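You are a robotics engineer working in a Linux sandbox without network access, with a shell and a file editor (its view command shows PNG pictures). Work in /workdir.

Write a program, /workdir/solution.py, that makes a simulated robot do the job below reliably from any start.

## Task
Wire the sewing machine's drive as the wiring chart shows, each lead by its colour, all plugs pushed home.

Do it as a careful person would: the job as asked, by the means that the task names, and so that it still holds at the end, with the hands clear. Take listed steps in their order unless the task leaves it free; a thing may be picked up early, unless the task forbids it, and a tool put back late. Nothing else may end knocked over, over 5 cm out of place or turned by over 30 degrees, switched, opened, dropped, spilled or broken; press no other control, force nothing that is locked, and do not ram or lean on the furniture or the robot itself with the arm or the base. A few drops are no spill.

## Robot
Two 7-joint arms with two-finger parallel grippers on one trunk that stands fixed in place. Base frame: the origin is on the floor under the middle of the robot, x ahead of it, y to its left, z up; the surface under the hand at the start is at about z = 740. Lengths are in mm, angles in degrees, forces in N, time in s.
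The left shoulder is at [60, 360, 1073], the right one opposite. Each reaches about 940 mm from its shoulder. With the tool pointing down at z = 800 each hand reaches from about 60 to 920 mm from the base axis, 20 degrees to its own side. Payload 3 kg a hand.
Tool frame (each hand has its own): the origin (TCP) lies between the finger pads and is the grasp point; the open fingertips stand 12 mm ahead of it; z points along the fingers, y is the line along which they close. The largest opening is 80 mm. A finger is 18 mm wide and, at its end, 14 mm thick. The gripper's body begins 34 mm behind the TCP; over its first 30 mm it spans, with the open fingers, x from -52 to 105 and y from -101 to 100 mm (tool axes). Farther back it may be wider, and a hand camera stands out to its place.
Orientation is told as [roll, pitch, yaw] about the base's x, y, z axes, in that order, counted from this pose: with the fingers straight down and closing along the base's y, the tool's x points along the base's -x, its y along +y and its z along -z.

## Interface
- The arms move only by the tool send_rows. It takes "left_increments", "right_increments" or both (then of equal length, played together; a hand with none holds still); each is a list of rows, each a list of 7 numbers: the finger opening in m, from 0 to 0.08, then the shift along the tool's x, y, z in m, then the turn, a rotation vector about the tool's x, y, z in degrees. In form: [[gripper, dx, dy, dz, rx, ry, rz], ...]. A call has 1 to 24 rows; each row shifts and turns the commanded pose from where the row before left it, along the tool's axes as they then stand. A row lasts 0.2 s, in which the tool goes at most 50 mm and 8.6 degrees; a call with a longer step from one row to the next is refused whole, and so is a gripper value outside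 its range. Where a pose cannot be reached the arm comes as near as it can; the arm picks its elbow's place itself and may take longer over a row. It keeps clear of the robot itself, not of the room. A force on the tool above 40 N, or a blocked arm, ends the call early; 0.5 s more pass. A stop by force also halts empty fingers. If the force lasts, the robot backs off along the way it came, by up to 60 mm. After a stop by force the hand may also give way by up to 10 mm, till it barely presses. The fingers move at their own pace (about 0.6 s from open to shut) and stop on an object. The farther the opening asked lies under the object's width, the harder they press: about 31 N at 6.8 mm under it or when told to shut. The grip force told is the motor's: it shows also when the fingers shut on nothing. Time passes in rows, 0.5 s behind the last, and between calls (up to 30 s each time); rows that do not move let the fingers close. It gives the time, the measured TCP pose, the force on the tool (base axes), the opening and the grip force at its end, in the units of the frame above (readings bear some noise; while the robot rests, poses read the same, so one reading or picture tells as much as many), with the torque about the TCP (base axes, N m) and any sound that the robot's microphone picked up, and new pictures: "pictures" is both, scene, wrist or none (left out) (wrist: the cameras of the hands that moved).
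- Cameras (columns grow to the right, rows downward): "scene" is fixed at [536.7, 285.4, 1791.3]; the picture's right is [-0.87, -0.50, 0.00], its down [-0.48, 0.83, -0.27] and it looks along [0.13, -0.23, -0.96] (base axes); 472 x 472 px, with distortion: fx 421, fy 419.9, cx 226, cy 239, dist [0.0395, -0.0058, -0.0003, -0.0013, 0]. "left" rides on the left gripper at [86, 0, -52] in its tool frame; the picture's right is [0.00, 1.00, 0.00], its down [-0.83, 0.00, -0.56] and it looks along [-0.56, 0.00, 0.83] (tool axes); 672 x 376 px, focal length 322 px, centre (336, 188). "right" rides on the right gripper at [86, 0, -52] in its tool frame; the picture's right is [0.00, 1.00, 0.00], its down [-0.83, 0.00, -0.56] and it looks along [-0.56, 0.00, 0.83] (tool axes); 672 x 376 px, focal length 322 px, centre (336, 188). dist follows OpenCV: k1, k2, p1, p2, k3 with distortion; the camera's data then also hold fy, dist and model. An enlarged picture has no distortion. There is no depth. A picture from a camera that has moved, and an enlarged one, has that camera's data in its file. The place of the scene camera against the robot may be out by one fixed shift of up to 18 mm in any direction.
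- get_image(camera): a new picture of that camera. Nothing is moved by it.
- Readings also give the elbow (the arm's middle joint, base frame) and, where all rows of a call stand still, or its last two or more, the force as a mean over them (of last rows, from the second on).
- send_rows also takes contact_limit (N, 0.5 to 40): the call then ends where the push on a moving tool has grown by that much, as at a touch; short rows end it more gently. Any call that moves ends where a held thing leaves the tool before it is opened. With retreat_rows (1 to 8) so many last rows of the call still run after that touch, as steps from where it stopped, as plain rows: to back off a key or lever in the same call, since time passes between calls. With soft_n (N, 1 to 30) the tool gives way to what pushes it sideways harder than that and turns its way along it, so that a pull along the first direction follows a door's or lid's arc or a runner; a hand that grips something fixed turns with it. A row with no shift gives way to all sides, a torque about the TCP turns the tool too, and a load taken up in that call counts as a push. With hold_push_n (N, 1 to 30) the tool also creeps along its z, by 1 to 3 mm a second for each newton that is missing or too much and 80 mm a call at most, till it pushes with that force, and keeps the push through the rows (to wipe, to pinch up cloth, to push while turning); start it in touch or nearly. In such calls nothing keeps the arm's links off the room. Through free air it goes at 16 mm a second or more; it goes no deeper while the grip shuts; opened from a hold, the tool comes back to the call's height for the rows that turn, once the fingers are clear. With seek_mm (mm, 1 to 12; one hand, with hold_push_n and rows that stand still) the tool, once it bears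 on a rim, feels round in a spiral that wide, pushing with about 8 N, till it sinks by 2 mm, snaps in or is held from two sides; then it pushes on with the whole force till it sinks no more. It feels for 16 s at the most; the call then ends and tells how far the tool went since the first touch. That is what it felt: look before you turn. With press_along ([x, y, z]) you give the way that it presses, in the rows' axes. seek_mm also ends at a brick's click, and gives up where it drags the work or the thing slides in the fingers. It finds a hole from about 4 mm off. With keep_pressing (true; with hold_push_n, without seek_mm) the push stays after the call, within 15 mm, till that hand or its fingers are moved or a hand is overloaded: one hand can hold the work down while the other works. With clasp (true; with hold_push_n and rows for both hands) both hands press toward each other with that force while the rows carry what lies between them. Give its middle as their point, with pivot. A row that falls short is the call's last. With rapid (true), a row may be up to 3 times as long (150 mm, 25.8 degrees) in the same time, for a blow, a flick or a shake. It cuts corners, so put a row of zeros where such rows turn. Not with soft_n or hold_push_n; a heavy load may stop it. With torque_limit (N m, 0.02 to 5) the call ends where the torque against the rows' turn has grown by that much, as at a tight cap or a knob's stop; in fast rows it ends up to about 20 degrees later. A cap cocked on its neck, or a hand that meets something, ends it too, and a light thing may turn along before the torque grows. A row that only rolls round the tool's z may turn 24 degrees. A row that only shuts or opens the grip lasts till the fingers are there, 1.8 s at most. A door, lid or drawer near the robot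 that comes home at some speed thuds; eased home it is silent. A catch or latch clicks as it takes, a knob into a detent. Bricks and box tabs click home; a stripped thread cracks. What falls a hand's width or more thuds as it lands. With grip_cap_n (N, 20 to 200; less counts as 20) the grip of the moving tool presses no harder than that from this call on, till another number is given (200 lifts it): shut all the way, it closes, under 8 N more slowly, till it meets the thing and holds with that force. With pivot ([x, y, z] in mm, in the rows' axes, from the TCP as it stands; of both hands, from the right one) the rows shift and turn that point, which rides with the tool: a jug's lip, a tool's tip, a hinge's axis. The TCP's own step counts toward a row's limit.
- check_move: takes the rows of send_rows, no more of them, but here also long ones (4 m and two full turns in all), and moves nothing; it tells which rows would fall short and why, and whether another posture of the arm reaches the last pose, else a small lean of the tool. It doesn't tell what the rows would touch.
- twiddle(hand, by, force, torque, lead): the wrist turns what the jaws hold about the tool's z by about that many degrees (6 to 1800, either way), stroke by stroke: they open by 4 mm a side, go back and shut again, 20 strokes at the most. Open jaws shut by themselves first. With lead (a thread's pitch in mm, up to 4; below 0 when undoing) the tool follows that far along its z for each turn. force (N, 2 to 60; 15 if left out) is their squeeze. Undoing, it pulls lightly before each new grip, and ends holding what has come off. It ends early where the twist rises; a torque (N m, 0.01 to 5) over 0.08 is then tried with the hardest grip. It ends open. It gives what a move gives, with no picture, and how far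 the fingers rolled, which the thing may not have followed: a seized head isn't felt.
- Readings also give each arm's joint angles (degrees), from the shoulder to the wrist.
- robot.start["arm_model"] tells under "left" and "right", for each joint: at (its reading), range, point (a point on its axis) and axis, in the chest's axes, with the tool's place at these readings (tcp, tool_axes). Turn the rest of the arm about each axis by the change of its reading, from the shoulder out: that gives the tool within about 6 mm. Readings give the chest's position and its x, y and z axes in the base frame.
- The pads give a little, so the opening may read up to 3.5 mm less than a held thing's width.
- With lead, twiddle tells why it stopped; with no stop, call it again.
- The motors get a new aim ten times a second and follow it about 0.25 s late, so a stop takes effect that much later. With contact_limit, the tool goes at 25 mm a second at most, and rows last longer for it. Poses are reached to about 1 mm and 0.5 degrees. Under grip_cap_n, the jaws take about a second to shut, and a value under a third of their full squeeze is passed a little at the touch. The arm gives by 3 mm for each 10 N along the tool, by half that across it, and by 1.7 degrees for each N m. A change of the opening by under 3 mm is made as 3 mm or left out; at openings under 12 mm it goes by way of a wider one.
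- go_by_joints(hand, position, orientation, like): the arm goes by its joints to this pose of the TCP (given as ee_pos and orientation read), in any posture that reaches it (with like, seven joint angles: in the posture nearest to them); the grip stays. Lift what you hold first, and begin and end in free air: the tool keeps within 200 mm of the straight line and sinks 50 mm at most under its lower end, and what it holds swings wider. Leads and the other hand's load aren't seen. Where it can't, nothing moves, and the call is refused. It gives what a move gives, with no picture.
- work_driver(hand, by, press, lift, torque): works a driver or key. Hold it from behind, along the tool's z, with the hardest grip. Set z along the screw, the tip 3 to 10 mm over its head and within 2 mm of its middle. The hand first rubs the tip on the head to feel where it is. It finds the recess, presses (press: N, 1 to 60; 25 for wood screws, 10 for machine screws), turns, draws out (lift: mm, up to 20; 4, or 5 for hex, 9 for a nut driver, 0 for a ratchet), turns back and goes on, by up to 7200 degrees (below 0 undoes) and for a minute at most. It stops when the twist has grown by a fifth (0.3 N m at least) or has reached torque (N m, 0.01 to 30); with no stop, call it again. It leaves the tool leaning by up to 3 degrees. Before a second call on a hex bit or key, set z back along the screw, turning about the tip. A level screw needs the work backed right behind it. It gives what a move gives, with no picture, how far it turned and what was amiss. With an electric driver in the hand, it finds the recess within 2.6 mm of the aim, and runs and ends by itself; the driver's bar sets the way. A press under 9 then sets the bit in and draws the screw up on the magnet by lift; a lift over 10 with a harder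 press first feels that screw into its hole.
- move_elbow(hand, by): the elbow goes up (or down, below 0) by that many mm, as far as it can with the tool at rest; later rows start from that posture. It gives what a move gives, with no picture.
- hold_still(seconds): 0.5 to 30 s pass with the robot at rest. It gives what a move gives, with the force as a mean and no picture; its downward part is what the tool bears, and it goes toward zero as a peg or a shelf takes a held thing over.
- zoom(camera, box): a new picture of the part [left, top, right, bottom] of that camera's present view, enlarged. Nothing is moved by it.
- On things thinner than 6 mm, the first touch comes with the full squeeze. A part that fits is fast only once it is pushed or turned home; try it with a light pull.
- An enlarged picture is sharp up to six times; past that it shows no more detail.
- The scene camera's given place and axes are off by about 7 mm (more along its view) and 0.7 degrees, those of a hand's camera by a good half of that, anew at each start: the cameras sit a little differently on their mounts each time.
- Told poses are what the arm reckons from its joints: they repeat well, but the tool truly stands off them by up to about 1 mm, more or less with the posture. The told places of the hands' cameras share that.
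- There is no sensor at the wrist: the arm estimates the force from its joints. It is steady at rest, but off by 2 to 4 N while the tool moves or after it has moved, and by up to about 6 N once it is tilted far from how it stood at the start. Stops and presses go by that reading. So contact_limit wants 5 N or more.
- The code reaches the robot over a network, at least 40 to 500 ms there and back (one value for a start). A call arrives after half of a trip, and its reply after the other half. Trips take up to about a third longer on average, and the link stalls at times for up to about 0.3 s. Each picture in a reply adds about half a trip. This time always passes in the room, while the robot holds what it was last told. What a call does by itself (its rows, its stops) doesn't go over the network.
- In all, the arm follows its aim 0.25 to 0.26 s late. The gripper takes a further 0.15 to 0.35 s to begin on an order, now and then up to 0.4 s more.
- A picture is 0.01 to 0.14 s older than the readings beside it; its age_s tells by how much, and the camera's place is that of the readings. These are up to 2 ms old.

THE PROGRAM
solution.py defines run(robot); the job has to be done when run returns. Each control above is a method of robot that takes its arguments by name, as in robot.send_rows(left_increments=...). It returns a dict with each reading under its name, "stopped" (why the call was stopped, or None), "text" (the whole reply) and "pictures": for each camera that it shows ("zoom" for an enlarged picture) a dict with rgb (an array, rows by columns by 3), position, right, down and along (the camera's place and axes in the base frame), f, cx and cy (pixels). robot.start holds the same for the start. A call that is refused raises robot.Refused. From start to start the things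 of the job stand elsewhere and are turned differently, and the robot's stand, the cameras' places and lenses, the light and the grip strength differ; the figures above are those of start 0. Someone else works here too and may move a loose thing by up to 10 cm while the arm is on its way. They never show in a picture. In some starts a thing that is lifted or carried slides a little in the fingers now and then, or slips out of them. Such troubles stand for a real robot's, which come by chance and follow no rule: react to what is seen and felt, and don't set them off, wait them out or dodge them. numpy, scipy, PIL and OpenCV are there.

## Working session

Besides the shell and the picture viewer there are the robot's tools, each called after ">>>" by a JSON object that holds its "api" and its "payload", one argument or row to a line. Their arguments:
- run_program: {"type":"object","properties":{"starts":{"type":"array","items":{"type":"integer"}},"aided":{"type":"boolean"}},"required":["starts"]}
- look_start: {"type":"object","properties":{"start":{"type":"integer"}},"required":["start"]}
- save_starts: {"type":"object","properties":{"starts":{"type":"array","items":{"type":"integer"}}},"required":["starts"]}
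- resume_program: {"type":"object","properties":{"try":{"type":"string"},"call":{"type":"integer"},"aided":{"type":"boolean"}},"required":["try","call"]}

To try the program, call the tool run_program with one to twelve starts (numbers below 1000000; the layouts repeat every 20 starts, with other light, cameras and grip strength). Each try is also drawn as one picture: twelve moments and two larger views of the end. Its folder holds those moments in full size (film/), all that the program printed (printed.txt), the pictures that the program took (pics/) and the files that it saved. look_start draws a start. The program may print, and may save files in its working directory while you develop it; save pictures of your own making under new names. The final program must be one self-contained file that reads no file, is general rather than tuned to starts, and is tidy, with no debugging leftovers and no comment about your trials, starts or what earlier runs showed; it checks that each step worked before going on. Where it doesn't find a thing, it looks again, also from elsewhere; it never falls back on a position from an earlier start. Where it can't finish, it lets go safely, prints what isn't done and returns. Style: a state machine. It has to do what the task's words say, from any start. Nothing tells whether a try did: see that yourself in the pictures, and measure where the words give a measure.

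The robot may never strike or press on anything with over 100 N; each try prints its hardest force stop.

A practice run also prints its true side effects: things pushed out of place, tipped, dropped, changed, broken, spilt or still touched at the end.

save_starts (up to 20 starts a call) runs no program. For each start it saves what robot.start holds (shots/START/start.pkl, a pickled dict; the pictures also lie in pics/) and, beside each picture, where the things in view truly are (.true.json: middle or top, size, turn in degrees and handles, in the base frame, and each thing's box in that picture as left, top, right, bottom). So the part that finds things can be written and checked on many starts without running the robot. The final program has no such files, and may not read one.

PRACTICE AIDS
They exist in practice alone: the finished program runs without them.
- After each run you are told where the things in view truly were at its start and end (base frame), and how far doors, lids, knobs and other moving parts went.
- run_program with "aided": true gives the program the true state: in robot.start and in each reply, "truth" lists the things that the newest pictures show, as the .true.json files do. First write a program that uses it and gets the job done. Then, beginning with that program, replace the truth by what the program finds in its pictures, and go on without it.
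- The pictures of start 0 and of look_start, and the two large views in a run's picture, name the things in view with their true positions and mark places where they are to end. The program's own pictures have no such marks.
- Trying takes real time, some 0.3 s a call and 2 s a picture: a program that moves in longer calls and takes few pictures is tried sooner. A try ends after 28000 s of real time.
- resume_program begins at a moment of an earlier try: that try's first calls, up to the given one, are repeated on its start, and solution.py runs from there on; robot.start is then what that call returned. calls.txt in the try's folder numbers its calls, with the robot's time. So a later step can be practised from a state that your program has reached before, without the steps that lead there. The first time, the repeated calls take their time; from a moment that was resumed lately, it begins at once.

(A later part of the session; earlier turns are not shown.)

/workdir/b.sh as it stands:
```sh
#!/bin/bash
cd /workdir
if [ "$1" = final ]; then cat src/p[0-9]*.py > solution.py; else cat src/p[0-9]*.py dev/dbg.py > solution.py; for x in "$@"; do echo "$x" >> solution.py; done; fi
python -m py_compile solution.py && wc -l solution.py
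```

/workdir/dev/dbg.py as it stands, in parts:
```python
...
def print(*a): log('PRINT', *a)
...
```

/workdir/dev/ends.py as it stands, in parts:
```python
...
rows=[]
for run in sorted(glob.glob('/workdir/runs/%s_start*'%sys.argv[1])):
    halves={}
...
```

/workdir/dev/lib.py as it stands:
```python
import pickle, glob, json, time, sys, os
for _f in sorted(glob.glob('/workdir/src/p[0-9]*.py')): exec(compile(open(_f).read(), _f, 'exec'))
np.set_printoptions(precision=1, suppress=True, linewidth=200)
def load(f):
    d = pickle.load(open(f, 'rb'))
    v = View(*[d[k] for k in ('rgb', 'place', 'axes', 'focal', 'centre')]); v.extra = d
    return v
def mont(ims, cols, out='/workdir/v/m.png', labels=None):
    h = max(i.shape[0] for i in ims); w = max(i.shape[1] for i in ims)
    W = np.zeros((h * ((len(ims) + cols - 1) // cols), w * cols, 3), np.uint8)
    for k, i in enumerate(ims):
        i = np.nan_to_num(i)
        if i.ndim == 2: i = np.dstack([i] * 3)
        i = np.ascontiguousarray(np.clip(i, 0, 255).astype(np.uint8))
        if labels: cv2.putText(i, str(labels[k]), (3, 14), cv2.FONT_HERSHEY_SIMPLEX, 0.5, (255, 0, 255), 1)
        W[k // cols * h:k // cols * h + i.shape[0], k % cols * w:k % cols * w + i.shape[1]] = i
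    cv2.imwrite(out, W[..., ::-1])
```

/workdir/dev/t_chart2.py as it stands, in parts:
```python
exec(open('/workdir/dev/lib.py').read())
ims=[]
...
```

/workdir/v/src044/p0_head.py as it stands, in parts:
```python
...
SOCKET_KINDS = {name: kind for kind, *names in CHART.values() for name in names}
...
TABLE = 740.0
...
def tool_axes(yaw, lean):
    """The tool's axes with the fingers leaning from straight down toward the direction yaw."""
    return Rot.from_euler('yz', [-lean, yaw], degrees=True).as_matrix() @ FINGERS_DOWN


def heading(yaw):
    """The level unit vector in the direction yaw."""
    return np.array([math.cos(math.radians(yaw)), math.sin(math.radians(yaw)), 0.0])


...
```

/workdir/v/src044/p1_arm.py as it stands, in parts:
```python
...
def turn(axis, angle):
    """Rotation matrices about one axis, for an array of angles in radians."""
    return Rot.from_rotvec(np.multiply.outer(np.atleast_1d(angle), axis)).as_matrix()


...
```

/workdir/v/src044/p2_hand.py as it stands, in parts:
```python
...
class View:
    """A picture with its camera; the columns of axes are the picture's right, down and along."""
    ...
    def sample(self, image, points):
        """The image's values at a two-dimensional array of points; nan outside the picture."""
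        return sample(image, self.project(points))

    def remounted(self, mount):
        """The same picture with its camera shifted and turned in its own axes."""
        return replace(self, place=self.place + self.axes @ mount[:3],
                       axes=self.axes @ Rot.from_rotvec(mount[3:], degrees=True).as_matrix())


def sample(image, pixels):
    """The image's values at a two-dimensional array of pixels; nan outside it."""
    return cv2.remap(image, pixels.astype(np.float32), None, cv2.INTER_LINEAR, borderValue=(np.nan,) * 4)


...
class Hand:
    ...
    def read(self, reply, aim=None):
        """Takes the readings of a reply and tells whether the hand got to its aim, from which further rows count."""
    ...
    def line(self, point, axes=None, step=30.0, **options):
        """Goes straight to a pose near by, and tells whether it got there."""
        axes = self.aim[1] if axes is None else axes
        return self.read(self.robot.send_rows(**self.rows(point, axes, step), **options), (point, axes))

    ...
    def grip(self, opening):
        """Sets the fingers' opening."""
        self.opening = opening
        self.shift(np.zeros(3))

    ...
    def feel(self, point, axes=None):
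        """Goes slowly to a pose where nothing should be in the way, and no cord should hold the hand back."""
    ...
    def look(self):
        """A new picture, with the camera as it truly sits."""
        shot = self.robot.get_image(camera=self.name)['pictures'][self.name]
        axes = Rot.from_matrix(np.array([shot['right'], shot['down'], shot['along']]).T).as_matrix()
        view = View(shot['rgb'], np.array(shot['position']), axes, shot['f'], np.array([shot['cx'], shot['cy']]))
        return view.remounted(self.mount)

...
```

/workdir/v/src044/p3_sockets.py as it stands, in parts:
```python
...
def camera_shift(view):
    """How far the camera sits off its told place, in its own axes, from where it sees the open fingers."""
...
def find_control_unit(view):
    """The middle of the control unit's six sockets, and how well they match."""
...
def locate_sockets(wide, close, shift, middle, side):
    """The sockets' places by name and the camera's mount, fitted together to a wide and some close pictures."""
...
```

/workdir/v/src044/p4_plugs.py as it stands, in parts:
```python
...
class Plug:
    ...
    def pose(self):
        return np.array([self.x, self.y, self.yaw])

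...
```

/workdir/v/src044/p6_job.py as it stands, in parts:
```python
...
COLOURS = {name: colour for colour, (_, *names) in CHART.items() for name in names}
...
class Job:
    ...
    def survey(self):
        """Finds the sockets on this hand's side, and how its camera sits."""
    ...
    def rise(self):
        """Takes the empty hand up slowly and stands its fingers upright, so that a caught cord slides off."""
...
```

View /workdir/v/m.png

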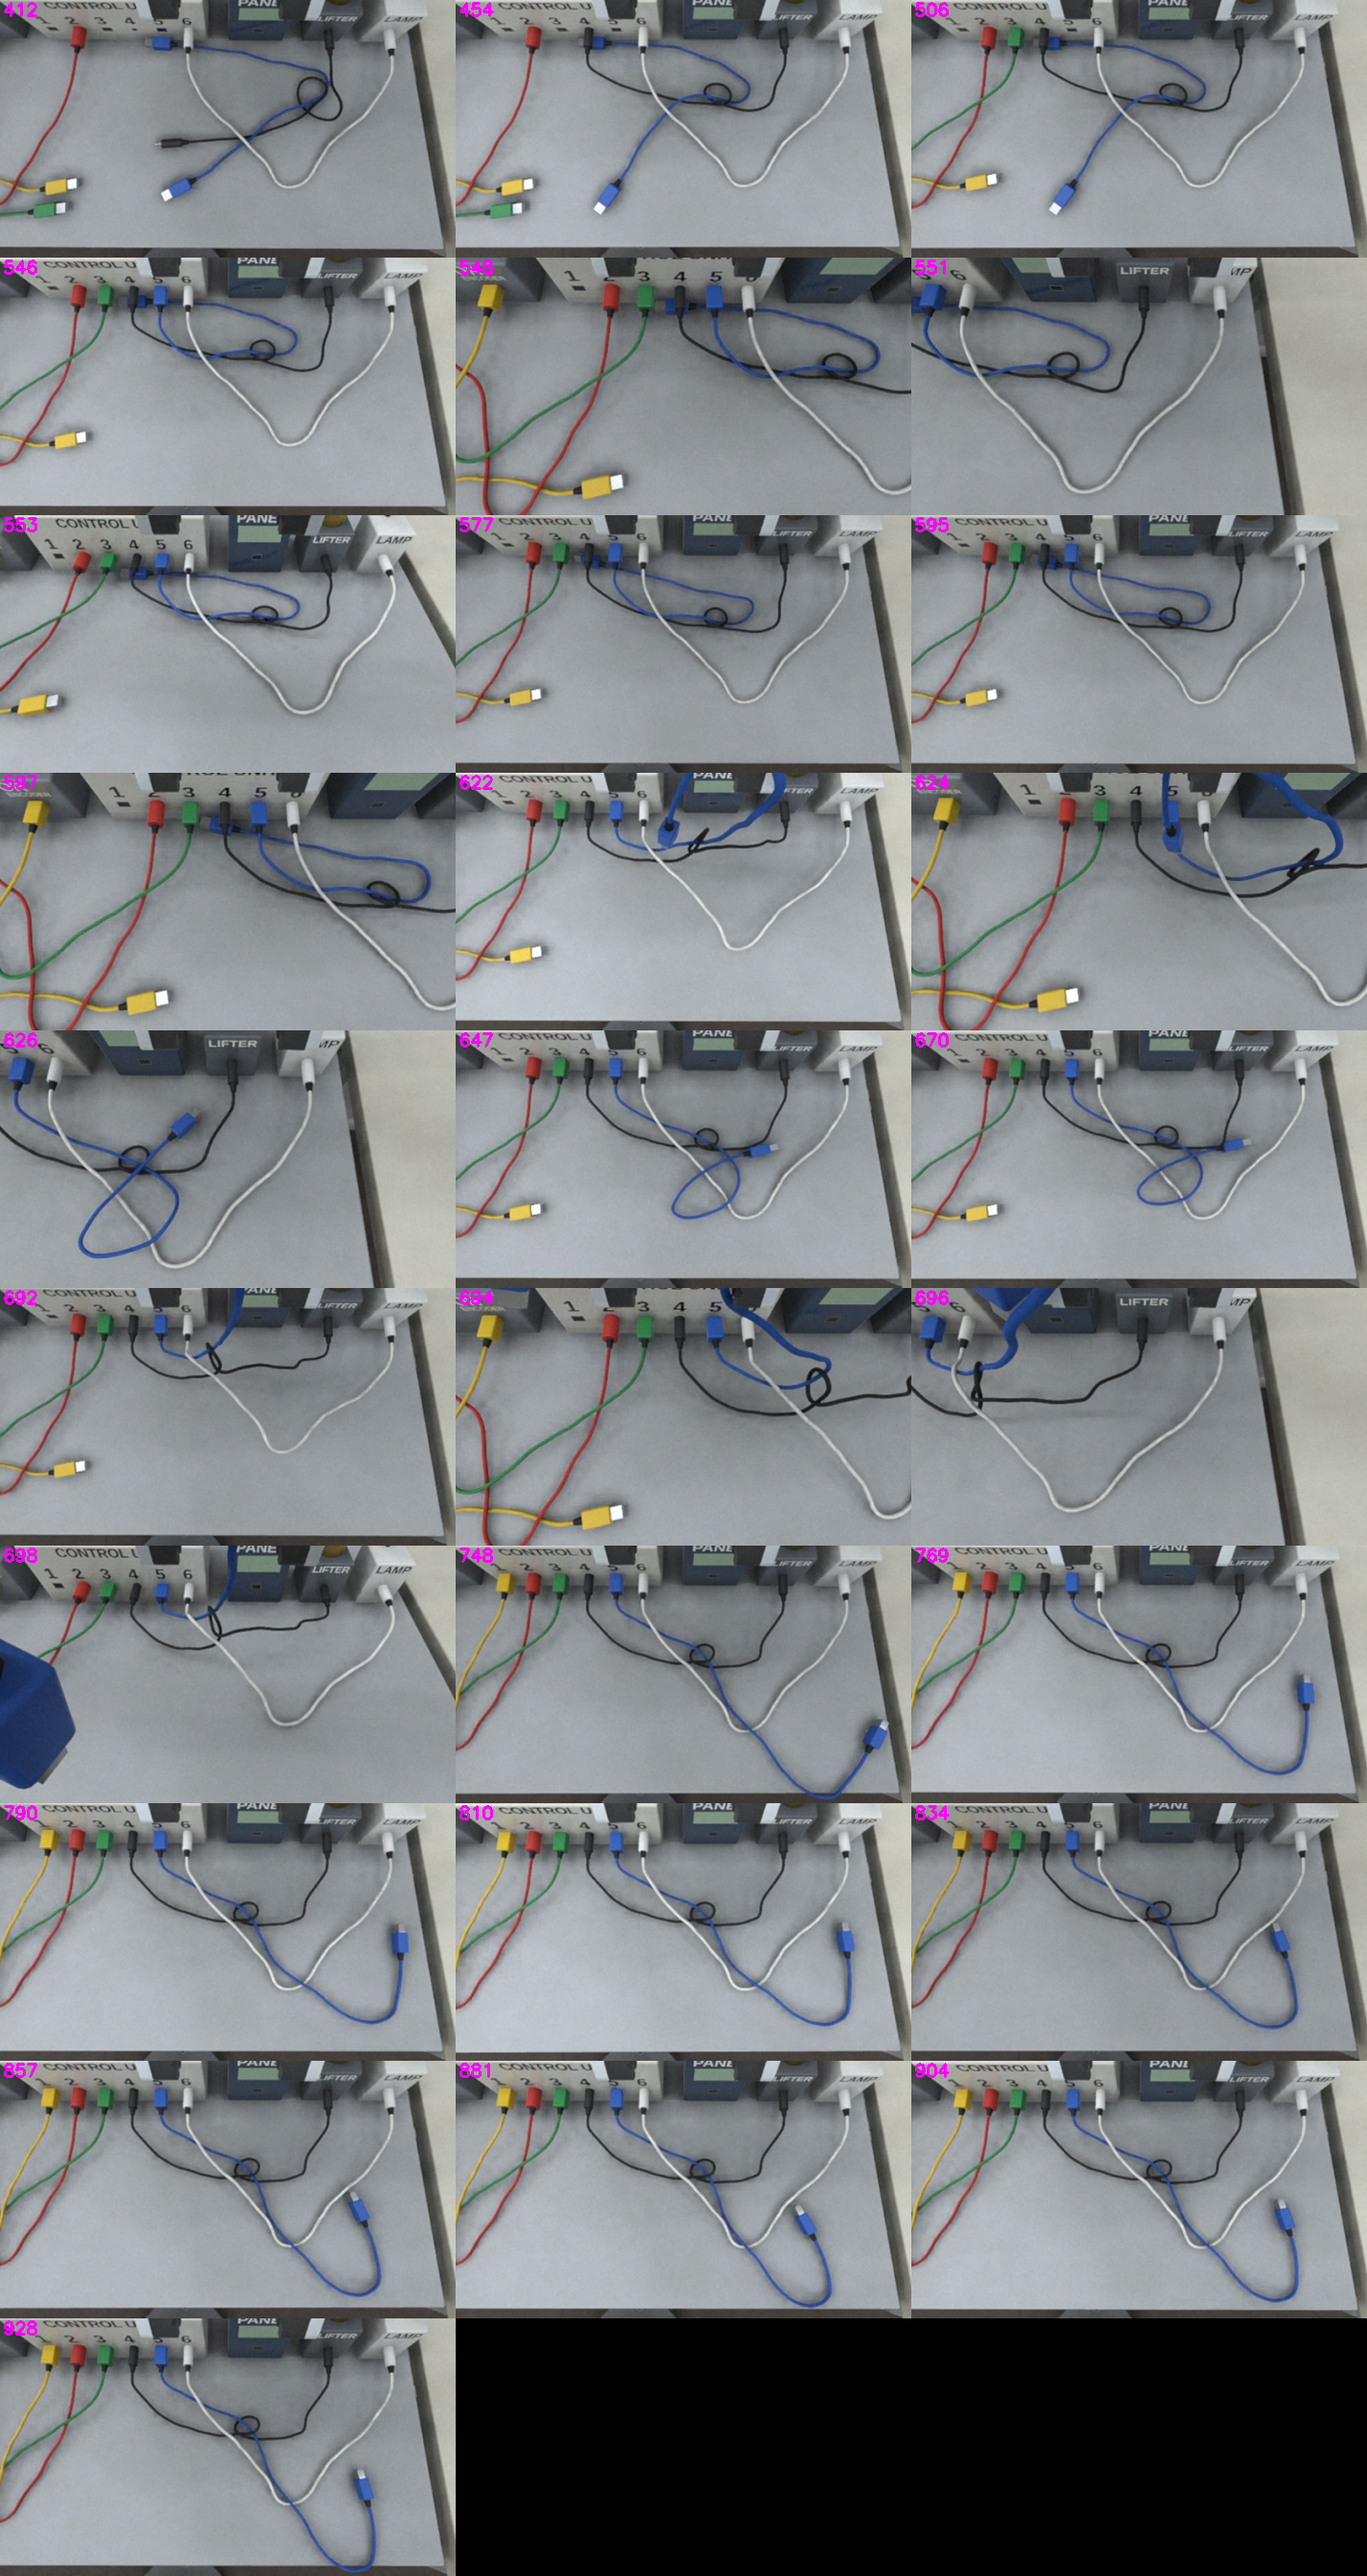

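```bash
cd /workdir && sed -n '690,872p' runs/044_start106/calls.txt | awk '{printf "%s:%s:%s ", $1,$2,substr($4,1,5)} $4=="get_image"{print ""}'; echo; cat dev/mkres.py; cat dev/g.py; cat dev/dbg.py; dev/s '04[23]_start*' 200 | grep -i topple | head -20
```

```text
690:1204.4:go_by 691:1204.6:get_i 
692:1207.4:go_by 693:1209.1:go_by 694:1211.0:go_by 695:1212.7:send_ 696:1212.9:get_i 
697:1213.2:check 698:1215.5:send_ 699:1217.2:send_ 700:1219.2:send_ 701:1221.4:send_ 702:1221.6:check 703:1224.7:send_ 704:1227.1:send_ 705:1228.4:send_ 706:1231.6:send_ 707:1231.8:check 708:1233.7:send_ 709:1233.8:check 710:1239.9:send_ 711:1242.7:go_by 712:1242.8:get_i 
713:1246.2:go_by 714:1248.5:go_by 715:1250.3:send_ 716:1250.5:get_i 
717:1250.8:check 718:1253.1:send_ 719:1254.4:send_ 720:1256.4:send_ 721:1258.1:send_ 722:1258.3:check 723:1261.0:send_ 724:1263.5:send_ 725:1264.8:send_ 726:1267.2:send_ 727:1267.4:check 728:1269.3:send_ 729:1269.4:check 730:1275.5:send_ 731:1278.2:go_by 732:1278.4:get_i 
733:1281.1:go_by 734:1283.3:go_by 735:1285.0:send_ 736:1285.2:get_i 
737:1285.5:check 738:1287.8:send_ 739:1289.0:send_ 740:1291.1:send_ 741:1292.4:send_ 742:1292.6:check 743:1295.3:send_ 744:1297.8:send_ 745:1299.0:send_ 746:1301.8:send_ 747:1301.9:check 748:1303.8:send_ 749:1304.0:check 750:1310.0:send_ 751:1312.9:go_by 752:1313.0:get_i 
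753:1315.7:go_by 754:1318.0:go_by 755:1319.9:send_ 756:1320.0:get_i 
757:1320.4:check 758:1322.7:send_ 759:1323.9:send_ 760:1326.0:send_ 761:1327.3:send_ 762:1328.8:check 763:1329.8:send_ 764:1330.0:check 765:1331.9:send_ 766:1333.3:send_ 767:1335.1:send_ 768:1335.3:check 769:1337.5:send_ 770:1337.7:check 771:1339.6:send_ 772:1339.8:check 773:1347.2:send_ 774:1349.9:go_by 775:1350.0:get_i 
776:1353.0:go_by 777:1355.5:go_by 778:1357.1:send_ 779:1357.3:get_i 
780:1357.6:check 781:1359.9:send_ 782:1361.2:send_ 783:1363.3:send_ 784:1365.1:send_ 785:1366.7:check 786:1367.8:send_ 787:1368.0:check 788:1369.7:send_ 789:1371.2:send_ 790:1372.5:send_ 791:1372.7:check 792:1374.8:send_ 793:1374.9:check 794:1376.8:send_ 795:1377.0:check 796:1384.4:send_ 797:1387.3:go_by 798:1387.5:get_i 
799:1390.4:go_by 800:1393.0:go_by 801:1394.6:send_ 802:1394.8:get_i 
803:1395.1:check 804:1397.4:send_ 805:1399.1:send_ 806:1401.2:send_ 807:1402.6:send_ 808:1404.4:check 809:1405.5:send_ 810:1405.7:check 811:1407.3:send_ 812:1408.8:send_ 813:1410.0:send_ 814:1410.2:check 815:1412.3:send_ 816:1412.5:check 817:1414.4:send_ 818:1414.5:check 819:1422.0:send_ 820:1425.0:go_by 821:1425.2:get_i 
822:1428.3:go_by 823:1431.0:go_by 824:1432.8:send_ 825:1433.0:get_i 
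826:1433.3:check 827:1435.6:send_ 828:1436.9:send_ 829:1439.0:send_ 830:1440.6:send_ 831:1442.5:check 832:1443.5:send_ 833:1443.7:check 834:1445.6:send_ 835:1447.1:send_ 836:1448.3:send_ 837:1448.5:check 838:1450.6:send_ 839:1450.8:check 840:1452.8:send_ 841:1452.9:check 842:1460.4:send_ 843:1463.8:go_by 844:1463.9:get_i 
845:1466.8:go_by 846:1469.5:go_by 847:1471.3:send_ 848:1471.5:get_i 
849:1471.8:check 850:1474.1:send_ 851:1475.4:send_ 852:1477.5:send_ 853:1479.0:send_ 854:1480.7:check 855:1481.8:send_ 856:1481.9:check 857:1483.6:send_ 858:1485.1:send_ 859:1486.3:send_ 860:1486.5:check 861:1488.6:send_ 862:1488.8:check 863:1490.7:send_ 864:1490.8:check 865:1498.3:send_ 866:1501.4:go_by 867:1501.6:get_i 
868:1504.6:go_by 869:1507.2:go_by 870:1507.4:get_i 
871:1508.4:send_ 872:1511.0:go_by 
# usage: mkres.py RUN CALL bodyfile : builds solution.py that resumes with the job's state; bodyfile defines go(j)
import sys,re,pickle,glob,os,subprocess,numpy as np
run,call,body=sys.argv[1],int(sys.argv[2]),open(sys.argv[3]).read()
d='/workdir/runs/'+run
m=pickle.load(open(d+'/model.pk' if os.path.exists(d+'/model.pk') else '/workdir/shots/%s/start.pkl'%run.split('start')[1],'rb'))
model={k:m[k] for k in ('arm_model','chest position')}
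sockets={};mounts={};seated={};hand='right'
for l in open(d+'/log.txt'):
    w=l.split()
    if len(w)<3 or not w[1].startswith('c'): continue
    if int(w[1][1:])>call: break
    if w[2]=='STATE': hand=w[4]
    if w[2]=='pic':
        p=pickle.load(open(d+'/'+w[3]+'.pkl','rb'))
        if p['sockets']: sockets[p['hand']]={k:v.tolist() for k,v in p['sockets'].items()}; mounts[p['hand']]=p['mount'].tolist()
        seated={k:v.tolist() for k,v in p['seated'].items()}; sock=p['socket']
    if w[2]=='NOTE' and w[3]=='push_home': seated[sock]=sockets[hand][sock]
subprocess.run(['/workdir/b.sh'])
open('/workdir/solution.py','a').write(f'''
{body}
def run(robot):
    r = _Robot(robot); r.start = dict(robot.start, **{model!r})
    j = _job[0] = Job(r)
    if {hand!r} == 'left': j.hand, j.other = j.other, j.hand
    for h in j.hand, j.other:
        if h.name in {sockets!r}:
            j.sockets[h] = {{k: np.array(v) for k, v in {sockets!r}[h.name].items()}}; h.mount = np.array({mounts!r}[h.name])
        h.opening = 0 if r.start[h.name + '_finger_force'] > 15 else h.width
    j.bench = j.hand.bench = j.other.bench = Bench(np.mean([j.sockets[j.hand][n] for n in '123456'], 0))
    j.bench.seated = {{k: np.array(v) for k, v in {seated!r}.items()}}
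    try: go(j)
    except Exception: log(traceback.format_exc()); builtins.print(traceback.format_exc()[-300:])
def run_from(j, state):
    j.survey, first = state, j.survey
    def once():
        j.survey = first; return state()
    once.__name__ = state.__name__; j.survey = once; j.run()
    builtins.print('END t=%d' % _T[0], 'vacant', [n for c in CHART for n in j.vacant(c)], 'troubles', j.troubles)
def until(j, state, colour):
    look = j.look
    def look2():
        return look() if j.vacant(colour) and j.hand in [h for h in (j.hand, j.other) if colour in j.leads(h)] else None
    look2.__name__ = 'look'; j.look = look2; run_from(j, state)
def spy(j, target, place):
    o = j.other; d = target - place
    yaw = np.degrees(np.arctan2(d[1], d[0])); lean = np.degrees(np.arctan2(np.hypot(d[0], d[1]), -d[2])) - 34
    o.aim_camera(place, yaw, lean); return o.look()
''')
def go(j):
    look = j.look; n = [0]
    def look2():
        n[0] += 1; r = look()
        return r if n[0] < 4 else None
    look2.__name__ = 'look'; j.look = look2
    j.sockets.setdefault(j.other, j.sockets[j.hand]); j.tries['red'] = j.tries['green'] = 1
    run_from(j, j.look)


import pickle, time, builtins, traceback
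np.set_printoptions(precision=1, suppress=True, linewidth=200)
_log = open('log.txt', 'w'); _n = [0]; _T = [0.0]; _job = [None]; _state = ['']; _calls = [0]
def log(*a): builtins.print('%6.1f c%d' % (_T[0], _calls[0]), *a, file=_log, flush=True)
def print(*a): log('PRINT', *a)
def _plug(p): return p and '%s(%.1f %.1f %.0f m%.2f)' % (p.colour, p.x, p.y, p.yaw, p.match)
def _g(g): return g and '%s %s (%.0f %.0f %.0f) sk%.0f ln%.0f op%.0f%s c%.1f' % (_plug(g.plug), g.hold.upper(), g.x, g.y, g.yaw, g.skew, g.lean, g.opening, ' RUN%d' % g.run_in if g.run_in else '', g.cost)
class _Robot:
    def __init__(s, r): s.r = r; s.start = r.start; s.Refused = r.Refused; s.truth = None
    def __getattr__(s, name):
        def call(**kw):
            try: rep = getattr(s.r, name)(**kw)
            except s.Refused as e: _calls[0] += 1; log('   REFUSED', name, e); raise
            _calls[0] += 1
            _T[0] = rep.get('t', _T[0]); s.truth = rep.get('truth')
            h = kw.get('hand') or ('left' if 'left_increments' in kw else 'right')
            if name == 'check_move' and 'short' in rep['text']: log('    SHORT', rep['text'][:200])
            if h + '_ee_pos' in rep:
                opt = {k: v for k, v in kw.items() if k in ('contact_limit', 'hold_push_n', 'seek_mm', 'seconds')}
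                extra = [l for l in rep['text'].split('\n') if l and not l.startswith(('t:', 'left_', 'right_', 'chest', 'stops so far')) and 'joints allow' not in l]
                extra = [l.replace('the force on the tool changed by as much as was asked', 'touch').split('; the commanded')[0].replace('(the readings are from after the stop)', '').replace(' hand)', ')') for l in extra]
                log('   ', name[:4], h[0], opt or '', rep[h + '_ee_pos'], rep[h + '_orientation'], 'F', rep[h + '_ft_force'], *(('T', rep[h + '_ft_torque']) if rep['stopped'] else ()), 'w', rep[h + '_grip_width'], rep[h + '_finger_force'], 'J', np.round(rep[h + '_joint angles']).astype(int), '|'.join(extra)[:400])
            return rep
        return call
def keep(name, view, **extra):
    _n[0] += 1
    j = _job[0]
    d = dict(view.__dict__, truth=j.robot.truth, tcp=j.hand.tcp, tool=j.hand.axes, width=j.hand.width, sockets=j.sockets.get(j.hand), seated=dict(j.bench.seated) if j.bench else {}, socket=j.socket,
             plug=j.grasp and dict(j.grasp.plug.__dict__), hand=j.hand.name, mount=j.hand.mount, call=_calls[0], **extra)
    pickle.dump(d, open('%03d_%s.pkl' % (_n[0], name), 'wb')); log('    pic %03d_%s' % (_n[0], name))
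_look = Hand.look
def _look2(self, *a, **k):
    v = _look(self, *a, **k); keep(_state[0], v); return v
Hand.look = _look2
EXTRA_AFTER = ()
_gaps = Job.gaps
def _gaps2(self):
    g = _gaps(self)
    if _state[0] == 'check': log('  NOTE gaps', ' '.join('%s:%.1f%s' % (k[:3], v, '(%+.1f)' % (v - self.home_gaps[k]) if abs(v - self.home_gaps.get(k, v)) > 1.2 else '') for k, v in g.items()))
    return g
Job.gaps = _gaps2
def _wrap(name):
    f = getattr(Job, name)
    def g(self):
        _state[0] = name; log('STATE', name, self.hand.name); t = time.process_time(); c0 = _calls[0]; z0 = self.hand.tcp[2] - TABLE
        r = f(self)
        if name == 'shed': log('  NOTE SHED c%d' % c0)
        if name == 'choose':
            log('  plugs', *[_plug(p) for p in self.plugs or []])
            log('  grasp', _g(self.grasp) + ' %s' % self.socket if r.__name__ == 'approach' else '-> ' + r.__name__, 'cpu %.1f' % (time.process_time() - t))
        if name in ('move_aside', 'take_back', 'tug'): log('  NOTE spot', _g(self.grasp).split(') ', 1)[1], 'w', self.hand.width)
        if name == 'survey': log('  sockets', self.sockets[self.hand], self.hand.mount)
        if name == 'take': log('  NOTE took w %.1f dz %.1f' % (self.hand.width, self.hand.tcp[2] - self.grasp.pose()[0][2]), r.__name__)
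        if name == 'touch_face': log('  NOTE face hold %.1f' % (self.sockets[self.hand][self.socket][0] - self.touch[0] - TIP_LENGTHS[self.grasp.plug.kind] - BODY_END), r.__name__)
        if name in ('enter', 'push_home'): log('  NOTE', name, 'n%d' % (_calls[0] - c0), self.hand.tcp - self.touch, 'snap' * ('snap' in self.hand.heard))
        if name == 'push_from_behind': log('  NOTE behind', self.hand.tcp - self.sockets[self.hand][self.socket], 'snap' * ('snap' in self.hand.heard))
        if name == 'unhook': log('  NOTE UNHOOK c%d z%d' % (c0, z0))
        if name == 'topple': log('  NOTE topple', r.__name__)
        if name in EXTRA_AFTER: _state[0] = 'after_' + name; self.hand.look()
        return r
    g.__name__ = name; setattr(Job, name, g)
for _s in ('change_hands survey look approach take move_aside put_down rise carry touch_face enter push_home take_back push_from_behind reach_behind check recover finish topple unhook straddle choose shed tug').split():
    if hasattr(Job, _s): _wrap(_s)
def run(robot):
    pickle.dump({k: robot.start[k] for k in ('arm_model', 'chest position')}, open('model.pk', 'wb'))
    j = _job[0] = Job(_Robot(robot))
    try: j.run()
    except Exception: log(traceback.format_exc()); raise
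    builtins.print('END t=%d' % _T[0], 'vacant', [n for c in CHART for n in j.vacant(c)], 'tries', sum(j.tries[c] for c in CHART), 'troubles', j.troubles)
```

```bash
cd /workdir && python - <<'E'
import cv2,numpy as np
ims=[]
for n in (630,651,673,753,773,794,814,838,861,885,908):
    im=cv2.imread(f'runs/044_start106/pics/{n}_right.png')[::-1,::-1][40:330,190:480]; im=cv2.resize(im,None,fx=1.2,fy=1.2); cv2.putText(im,str(n),(3,16),0,0.6,(255,0,255),2); ims.append(im)
ims.append(ims[0]*0)
cv2.imwrite('v/m.png',np.vstack([np.hstack(ims[i:i+4]) for i in (0,4,8)]))
E
sed -n '520,690p' runs/044_start106/calls.txt | awk '{printf "%s:%s:%s ", $1,$2,substr($4,1,5)} $4=="get_image"{print ""}' | tail -22; grep -l topple runs/0*/log.txt | head -30; grep -c "STATE topple" runs/0*/log.txt | grep -v ':0'
```

```text
520:909.3:send_ 521:909.5:check 522:911.4:send_ 523:911.5:check 524:918.7:send_ 525:920.5:go_by 526:920.7:get_i 
527:925.0:go_by 528:927.0:go_by 529:928.7:send_ 530:928.9:check 531:931.3:send_ 532:932.5:send_ 533:934.6:send_ 534:936.1:send_ 535:937.4:send_ 536:937.6:check 537:939.7:send_ 538:939.9:check 539:942.7:send_ 540:942.9:check 541:950.4:send_ 542:952.0:go_by 543:952.2:get_i 
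544:955.6:go_by 545:955.8:get_i 
546:960.1:go_by 547:962.0:go_by 548:963.7:send_ 549:963.9:check 550:966.2:send_ 551:967.5:send_ 552:969.5:send_ 553:973.4:send_ 554:973.6:check 555:975.4:send_ 556:975.6:check 557:981.0:send_ 558:981.1:check 559:985.1:send_ 560:987.4:send_ 561:988.6:send_ 562:988.8:check 563:990.9:send_ 564:991.1:check 565:992.9:send_ 566:993.1:check 567:1000.5:send_ 568:1002.4:go_by 569:1002.6:get_i 
570:1004.7:go_by 571:1004.9:get_i 
572:1007.9:go_by 573:1008.0:get_i 
574:1010.8:go_by 575:1013.4:go_by 576:1015.1:send_ 577:1015.2:get_i 
578:1015.6:check 579:1017.9:send_ 580:1019.2:send_ 581:1021.3:send_ 582:1023.1:send_ 583:1023.3:check 584:1026.9:send_ 585:1029.4:send_ 586:1030.6:send_ 587:1033.1:send_ 588:1033.3:check 589:1035.2:send_ 590:1035.3:check 591:1041.3:send_ 592:1043.1:go_by 593:1043.3:get_i 
594:1046.2:go_by 595:1048.0:go_by 596:1049.7:send_ 597:1049.9:get_i 
598:1050.2:check 599:1052.5:send_ 600:1053.8:send_ 601:1055.8:send_ 602:1057.3:send_ 603:1057.5:check 604:1060.6:send_ 605:1061.5:send_ 606:1065.0:send_ 607:1067.7:send_ 608:1070.1:send_ 609:1070.3:check 610:1072.2:send_ 611:1072.3:check 612:1078.3:send_ 613:1079.2:send_ 614:1081.3:go_by 615:1081.5:get_i 
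616:1085.3:go_by 617:1086.9:send_ 618:1087.1:get_i 
619:1087.4:check 620:1089.7:send_ 621:1091.2:send_ 622:1093.3:send_ 623:1095.6:send_ 624:1097.5:check 625:1098.6:send_ 626:1098.7:check 627:1100.8:send_ 628:1102.3:send_ 629:1103.9:send_ 630:1104.1:check 631:1106.2:send_ 632:1106.4:check 633:1108.4:send_ 634:1108.6:check 635:1116.0:send_ 636:1118.3:go_by 637:1118.5:get_i 
638:1120.6:go_by 639:1120.7:get_i 
640:1125.1:go_by 641:1125.2:get_i 
642:1128.1:go_by 643:1128.3:get_i 
644:1131.3:go_by 645:1133.9:go_by 646:1134.1:get_i 
647:1138.1:go_by 648:1139.8:send_ 649:1139.9:get_i 
650:1140.2:check 651:1142.5:send_ 652:1143.8:send_ 653:1145.9:send_ 654:1147.5:send_ 655:1147.7:check 656:1150.0:send_ 657:1150.2:check 658:1151.6:send_ 659:1151.8:check 660:1158.0:send_ 661:1160.4:go_by 662:1160.6:check 663:1162.6:send_ 664:1162.8:check 665:1164.0:send_ 666:1167.8:send_ 667:1168.6:send_ 668:1169.7:send_ 669:1170.6:send_ 670:1173.9:send_ 671:1174.7:send_ 672:1175.6:send_ 673:1176.5:send_ 674:1177.3:send_ 675:1178.2:send_ 676:1179.1:send_ 677:1180.0:send_ 678:1180.8:send_ 679:1181.7:send_ 680:1182.6:send_ 681:1184.3:send_ 682:1184.4:check 683:1186.5:send_ 684:1186.7:check 685:1191.7:send_ 686:1191.8:check 687:1198.1:send_ 688:1199.9:go_by 689:1201.7:go_by 690:1204.4:go_by runs/018_start0/log.txt
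runs/018_start6/log.txt
runs/026_start1/log.txt
runs/026_start8/log.txt
runs/027_start1/log.txt
runs/027_start8/log.txt
runs/018_start0/log.txt:1
runs/018_start6/log.txt:6
runs/026_start1/log.txt:5
runs/026_start8/log.txt:5
runs/027_start1/log.txt:5
runs/027_start8/log.txt:1
```

View /workdir/v/m.png

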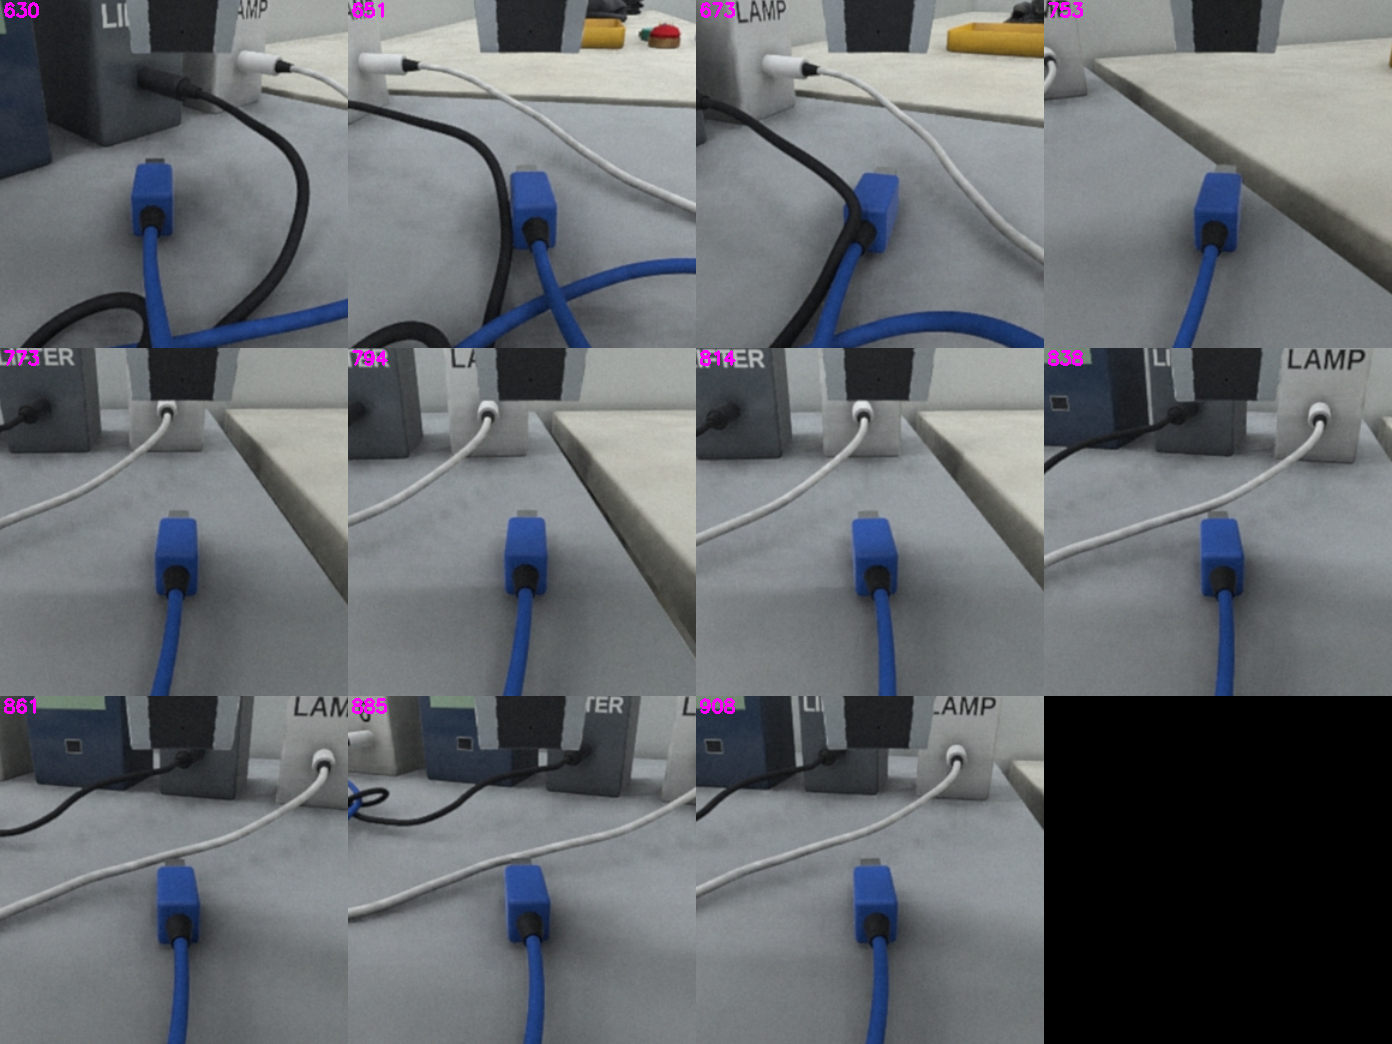

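```bash
cd /workdir && cat > dev/ends2.py <<'E'
# usage: ends2.py RUN : the row of sockets in the last overview of each hand (final builds)
exec(open('/workdir/dev/lib.py').read())
def pic(f):
    j=json.load(open(f[:-4]+'.json'))
    return View(cv2.imread(f)[...,::-1].copy(),np.array(j['position']),Rot.from_matrix(np.array([j['right'],j['down'],j['along']]).T).as_matrix(),j['f'],np.array([j['cx'],j['cy']]))
if sys.argv[0].endswith('ends2.py'):
  rows=[]
  for run in sorted(glob.glob('/workdir/runs/%s_start*'%sys.argv[1])):
    parts=[]
    for hand,side in (('left',1),('right',-1)):
        f=[f for f in sorted(glob.glob(run+'/pics/*_%s.png'%hand),key=lambda f:int(os.path.basename(f).split('_')[0])) if abs(json.load(open(f[:-4]+'.json'))['position'][2]-1110)<4][-1]
        v=pic(f); m=v.place+[185,-150*side,0]
        ys=m[1]+(np.arange(400,0,-0.55) if side==1 else np.arange(0,-410,-0.55)); xs=m[0]+np.arange(12,-52,-0.55)
        xx,yy=np.meshgrid(xs,ys,indexing='ij')
        parts.append(np.nan_to_num(v.sample(v.rgb.astype(np.float32),np.dstack([xx,yy,np.full_like(xx,780)]))).astype(np.uint8))
    im=np.ascontiguousarray(np.hstack(parts)); cv2.putText(im,run.split('start')[1],(2,112),0,0.6,(255,0,255),2); rows.append(im)
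  cv2.imwrite('/workdir/v/m.png',np.vstack(rows)[...,::-1])
E
python dev/ends2.py 044; for r in 018_start6 026_start1 026_start8 027_start1 027_start8 018_start0; do echo == $r; grep -E "NOTE took|NOTE topple" runs/$r/log.txt | grep -A2 -E "topple$" | grep -v '^--' | cut -c1-70 | grep took; done
```

```text
== 018_start6
1293.5 c757   NOTE took w 14.0 dz -0.1 topple
1306.9 c768   NOTE took w 14.0 dz -0.1 topple
1319.6 c779   NOTE took w 14.0 dz 0.1 topple
1332.7 c790   NOTE took w 14.0 dz -0.3 topple
1345.5 c801   NOTE took w 14.0 dz 0.2 topple
1358.1 c812   NOTE took w 14.0 dz -0.3 topple
1370.9 c823   NOTE took w 14.0 dz 0.0 move_aside
== 026_start1
== 026_start8
== 027_start1
== 027_start8
== 018_start0
1190.5 c673   NOTE took w 14.0 dz 2.6 topple
1209.4 c687   NOTE took w 3.2 dz 5.2 move_aside
```

View /workdir/v/m.png

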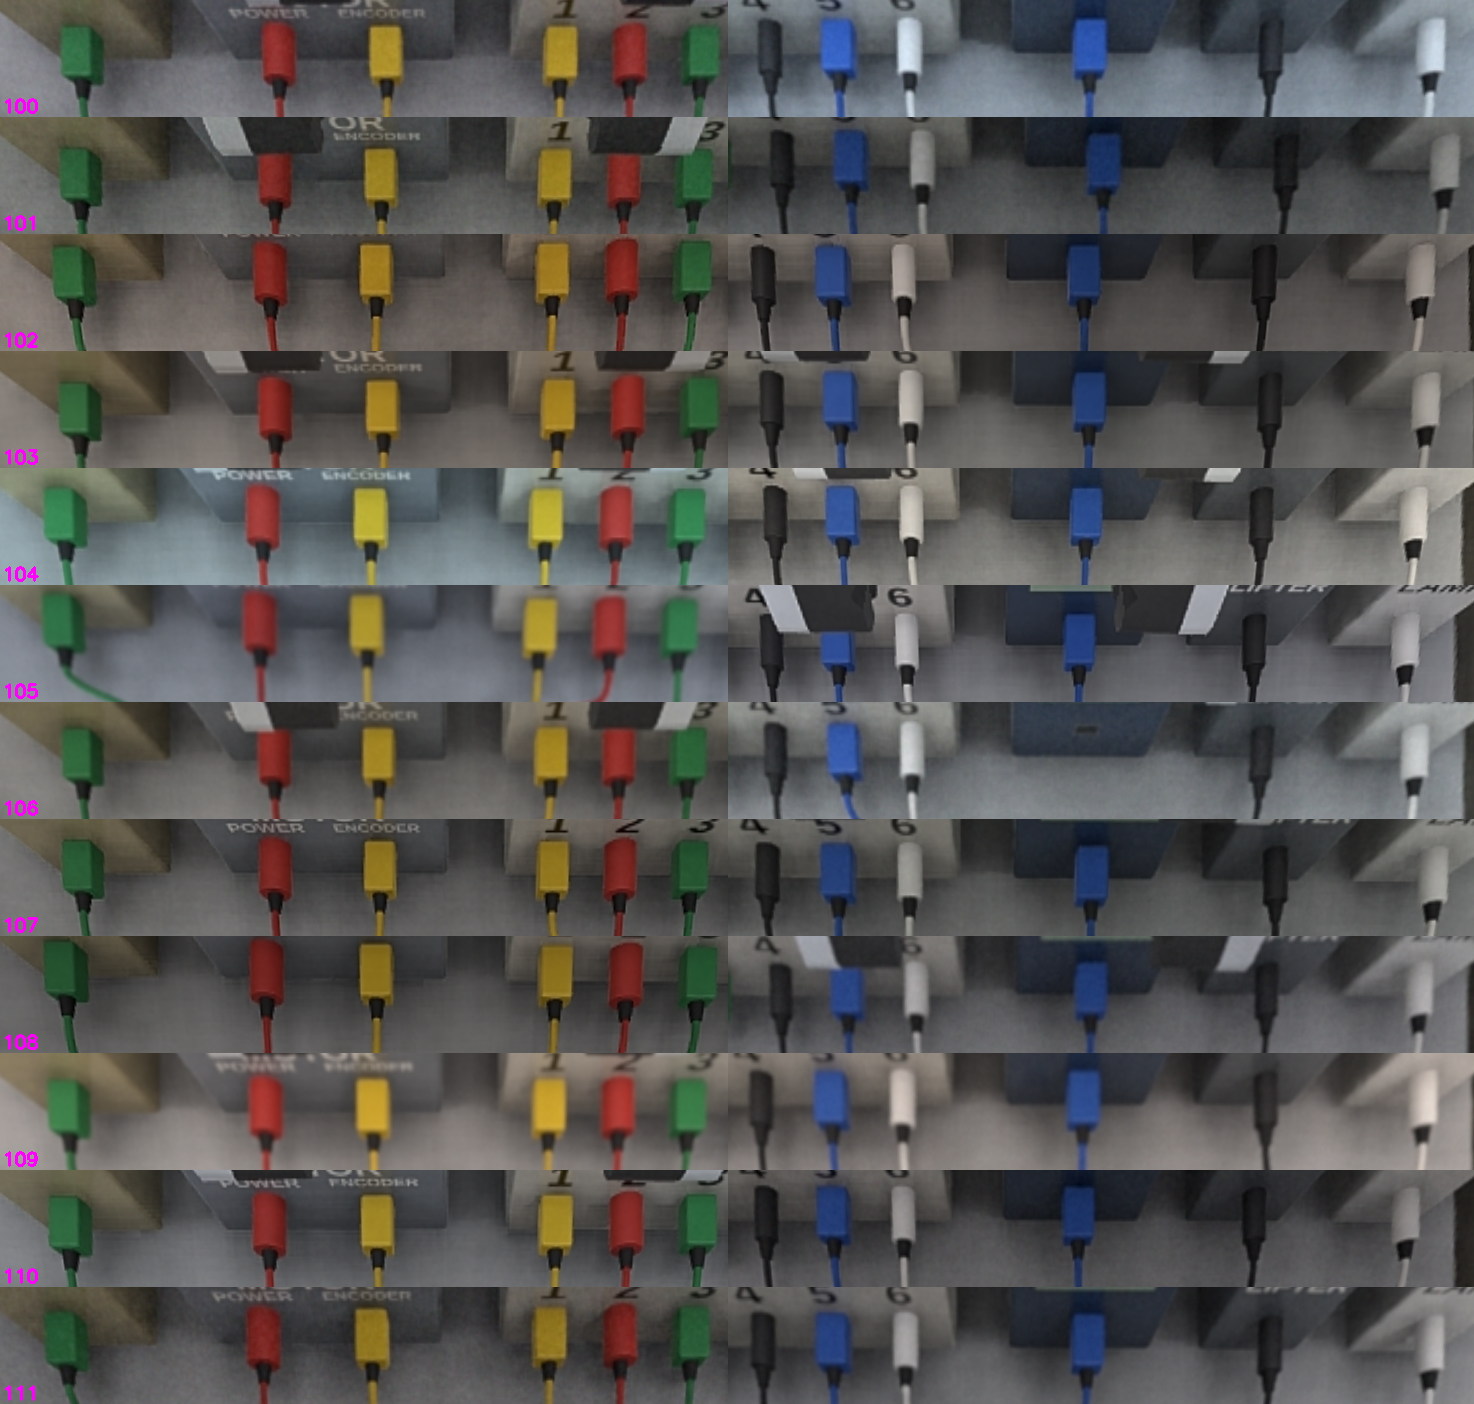

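>>> {"api": "save_starts", "payload": {
  "starts": [106]
}}

```text
shots/106: start.pkl, pics/000_scene.true.json, pics/000_right.true.json, pics/000_left.true.json
```

```bash
cd /workdir && cat > dev/mkres2.py <<'E'
# usage: mkres2.py RUN hand 'seated names' body : like mkres, for runs of the final build (sockets from the survey's pictures)
import sys,subprocess
args=sys.argv[1:]; sys.argv=['x']
exec(open('/workdir/dev/ends2.py').read())
run,hand,names,body=args[0],args[1],args[2].split(),open(args[3]).read()
d='/workdir/runs/'+run
m=pickle.load(open('/workdir/shots/%s/start.pkl'%run.split('start')[1],'rb'))
model={k:m[k] for k in ('arm_model','chest position')}
cache=d+'/survey.pk'
if not os.path.exists(cache):
    sockets={};mounts={}
    for h,side in (('right',-1),('left',1)):
        fs=sorted(glob.glob(d+'/pics/*_%s.png'%h),key=lambda f:int(os.path.basename(f).split('_')[0]))[1:5]
        wide,*close=map(pic,fs); shift,_=camera_shift(wide); middle,_=find_control_unit(wide.remounted(np.r_[shift,0,0,0]))
        s,mt=locate_sockets(wide,close,shift,middle,side); sockets[h]={k:v.tolist() for k,v in s.items()}; mounts[h]=mt.tolist()
    pickle.dump((sockets,mounts),open(cache,'wb'))
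sockets,mounts=pickle.load(open(cache,'rb'))
seated={n:(sockets['right'] if COLOURS[n] in ('black','blue','white') else sockets['left'])[n] for n in SOCKET_KINDS if (n in names) != (names[0]=='not')}
src=open('/workdir/dev/mkres.py').read()
exec(src[src.index("subprocess.run"):])
E
cat > dev/g.py <<'E'
def upto(j, state, last):
    while state.__name__ not in last: state = state()
    return state
def blue(j): return [(np.round(t['middle'],1).tolist(), t.get('turn')) for t in j.robot.truth or [] if t['name'] == 'blue plug' and t['middle'][2] < 770]
def go(j):
    h = j.hand
    for sign in (1, -1):
        upto(j, j.look, ('topple', 'carry', 'move_aside'))
        g = j.grasp; builtins.print('width', h.width)
        roll = turn(heading(g.yaw), np.radians(50) * sign)[0]
        point = np.r_[j.bench.face - np.clip(j.bench.face - h.tcp[0], 130, 200), h.tcp[1], TABLE + 66]
        axes = roll @ tool_axes(g.yaw, 15)
        h.feel(point); h.line(point, axes, contact_limit=20); _state[0] = 'x'; h.look()
        for o in (18, 24, 40): h.grip(o); h.look()
        h.line(point + 20 * Z, g.pose()[1], contact_limit=20); h.look()
        j.rise()
E
python dev/mkres2.py 044_start106 right 'not panel' dev/g.py && python - <<'E'
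import pickle,json
print(pickle.load(open('/workdir/runs/044_start106/survey.pk','rb'))[0]['right'])
print(open('/workdir/shots/106/pics/000_right.true.json').read()[:600])
E
```

```text
1636 solution.py
{'1': [694.7913418643016, 97.0094253479364, 773.6319589147205], '2': [694.7913418643016, 57.84616725098375, 773.6319589147205], '3': [694.7913418643016, 18.839404291446435, 773.6319589147205], '4': [694.7913418643016, -20.177828279568292, 773.6319589147205], '5': [694.7913418643016, -59.20213888084394, 773.6319589147205], '6': [694.7913418643016, -98.17909112103794, 773.6319589147205], 'panel': [694.7913418643016, -197.70357308807, 773.6319589147205], 'lifter': [694.7913418643016, -298.868146935532, 773.6319589147205], 'lamp': [694.7913418643016, -385.7073070225636, 773.6319589147205]}
{"time_s": 0.0, "things": [{"name": "red lead", "centre": [640.0, 150.0, 743.0], "corners": [[585.0, 47.0, 749.0], [616.0, 29.0, 749.0], [685.0, 250.0, 742.0], [661.0, 258.0, 742.0]], "top_z": 749.0, "box": [509, 138, 639, 194]}, {"name": "red plug", "centre": [604.0, 9.0, 749.0], "size": [18.0, 18.0, 51.0], "yaw": -30.0, "tilt": 90, "foot_top_z": [740.0, 758.0], "box": [482, 139, 510, 159]}, {"name": "red plug", "centre": [573.0, 27.0, 749.0], "size": [18.0, 18.0, 51.0], "yaw": -30.0, "tilt": 90, "foot_top_z": [739.0, 759.0], "box": [500, 119, 529, 140]}, {"name": "yellow lead", "centre": [52
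```

>>> {"api": "resume_program", "payload": {
  "try": "044_start106",
  "call": 711,
  "aided": true
}}

```text
start 106: the program ran to its end; ended at 1320 s after 54 calls; force stops 0; side effects: none; picture: runs/046_start106/film.png
truly, at the start (base frame, mm): red lead middle [640.0, 150.0, 743.0]; red plug middle [604.0, 9.0, 749.0], turned -30.0 degrees; red plug middle [573.0, 27.0, 749.0], turned -30.0 degrees; yellow lead middle [525.0, 142.0, 743.0]; yellow plug middle [498.0, 4.0, 747.0], turned -11.0 degrees; yellow plug middle [462.0, 11.0, 747.0], turned -11.0 degrees; green lead middle [381.0, 206.0, 724.0]; green plug middle [476.0, 103.0, 747.0], turned 36.0 degrees; green plug middle [447.0, 82.0, 747.0], turned 35.0 degrees; blue lead middle [641.0, -237.0, 744.0]; blue plug middle [665.0, -95.0, 747.0], turned -4.0 degrees; blue plug middle [632.0, -93.0, 747.0], turned 8.0 degrees; black lead middle [591.0, -202.0, 744.0]; black plug middle [572.0, -61.0, 746.0], turned 14.0 degrees; black plug middle [537.0, -69.0, 746.0], turned 16.0 degrees; white lead middle [472.0, -254.0, 743.0]
truly, at the end (base frame, mm): red lead middle [556.0, 150.0, 753.0]; red plug middle [682.0, 255.0, 774.0], turned 90.0 degrees; red plug middle [682.0, 59.0, 774.0], turned 90.0 degrees; yellow lead middle [547.0, 172.0, 755.0]; yellow plug middle [682.0, 195.0, 774.0], turned 90.0 degrees; yellow plug middle [682.0, 97.0, 774.0], turned 90.0 degrees; green lead middle [575.0, 192.0, 758.0]; green plug middle [682.0, 19.0, 774.0], turned 90.0 degrees; blue lead middle [531.0, -239.0, 754.0]; blue plug middle [554.0, -388.0, 748.0], turned -24.0 degrees; blue plug middle [682.0, -59.0, 774.0], turned -88.0 degrees; black lead middle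 [594.0, -166.0, 756.0]; black plug middle [680.0, -297.0, 774.0], turned -93.0 degrees; black plug middle [681.0, -20.0, 774.0], turned -89.0 degrees; white lead middle [563.0, -242.0, 761.0]; white plug middle [681.0, -385.0, 774.0], turned -91.0 degrees
width 13.2
width 13.2
```

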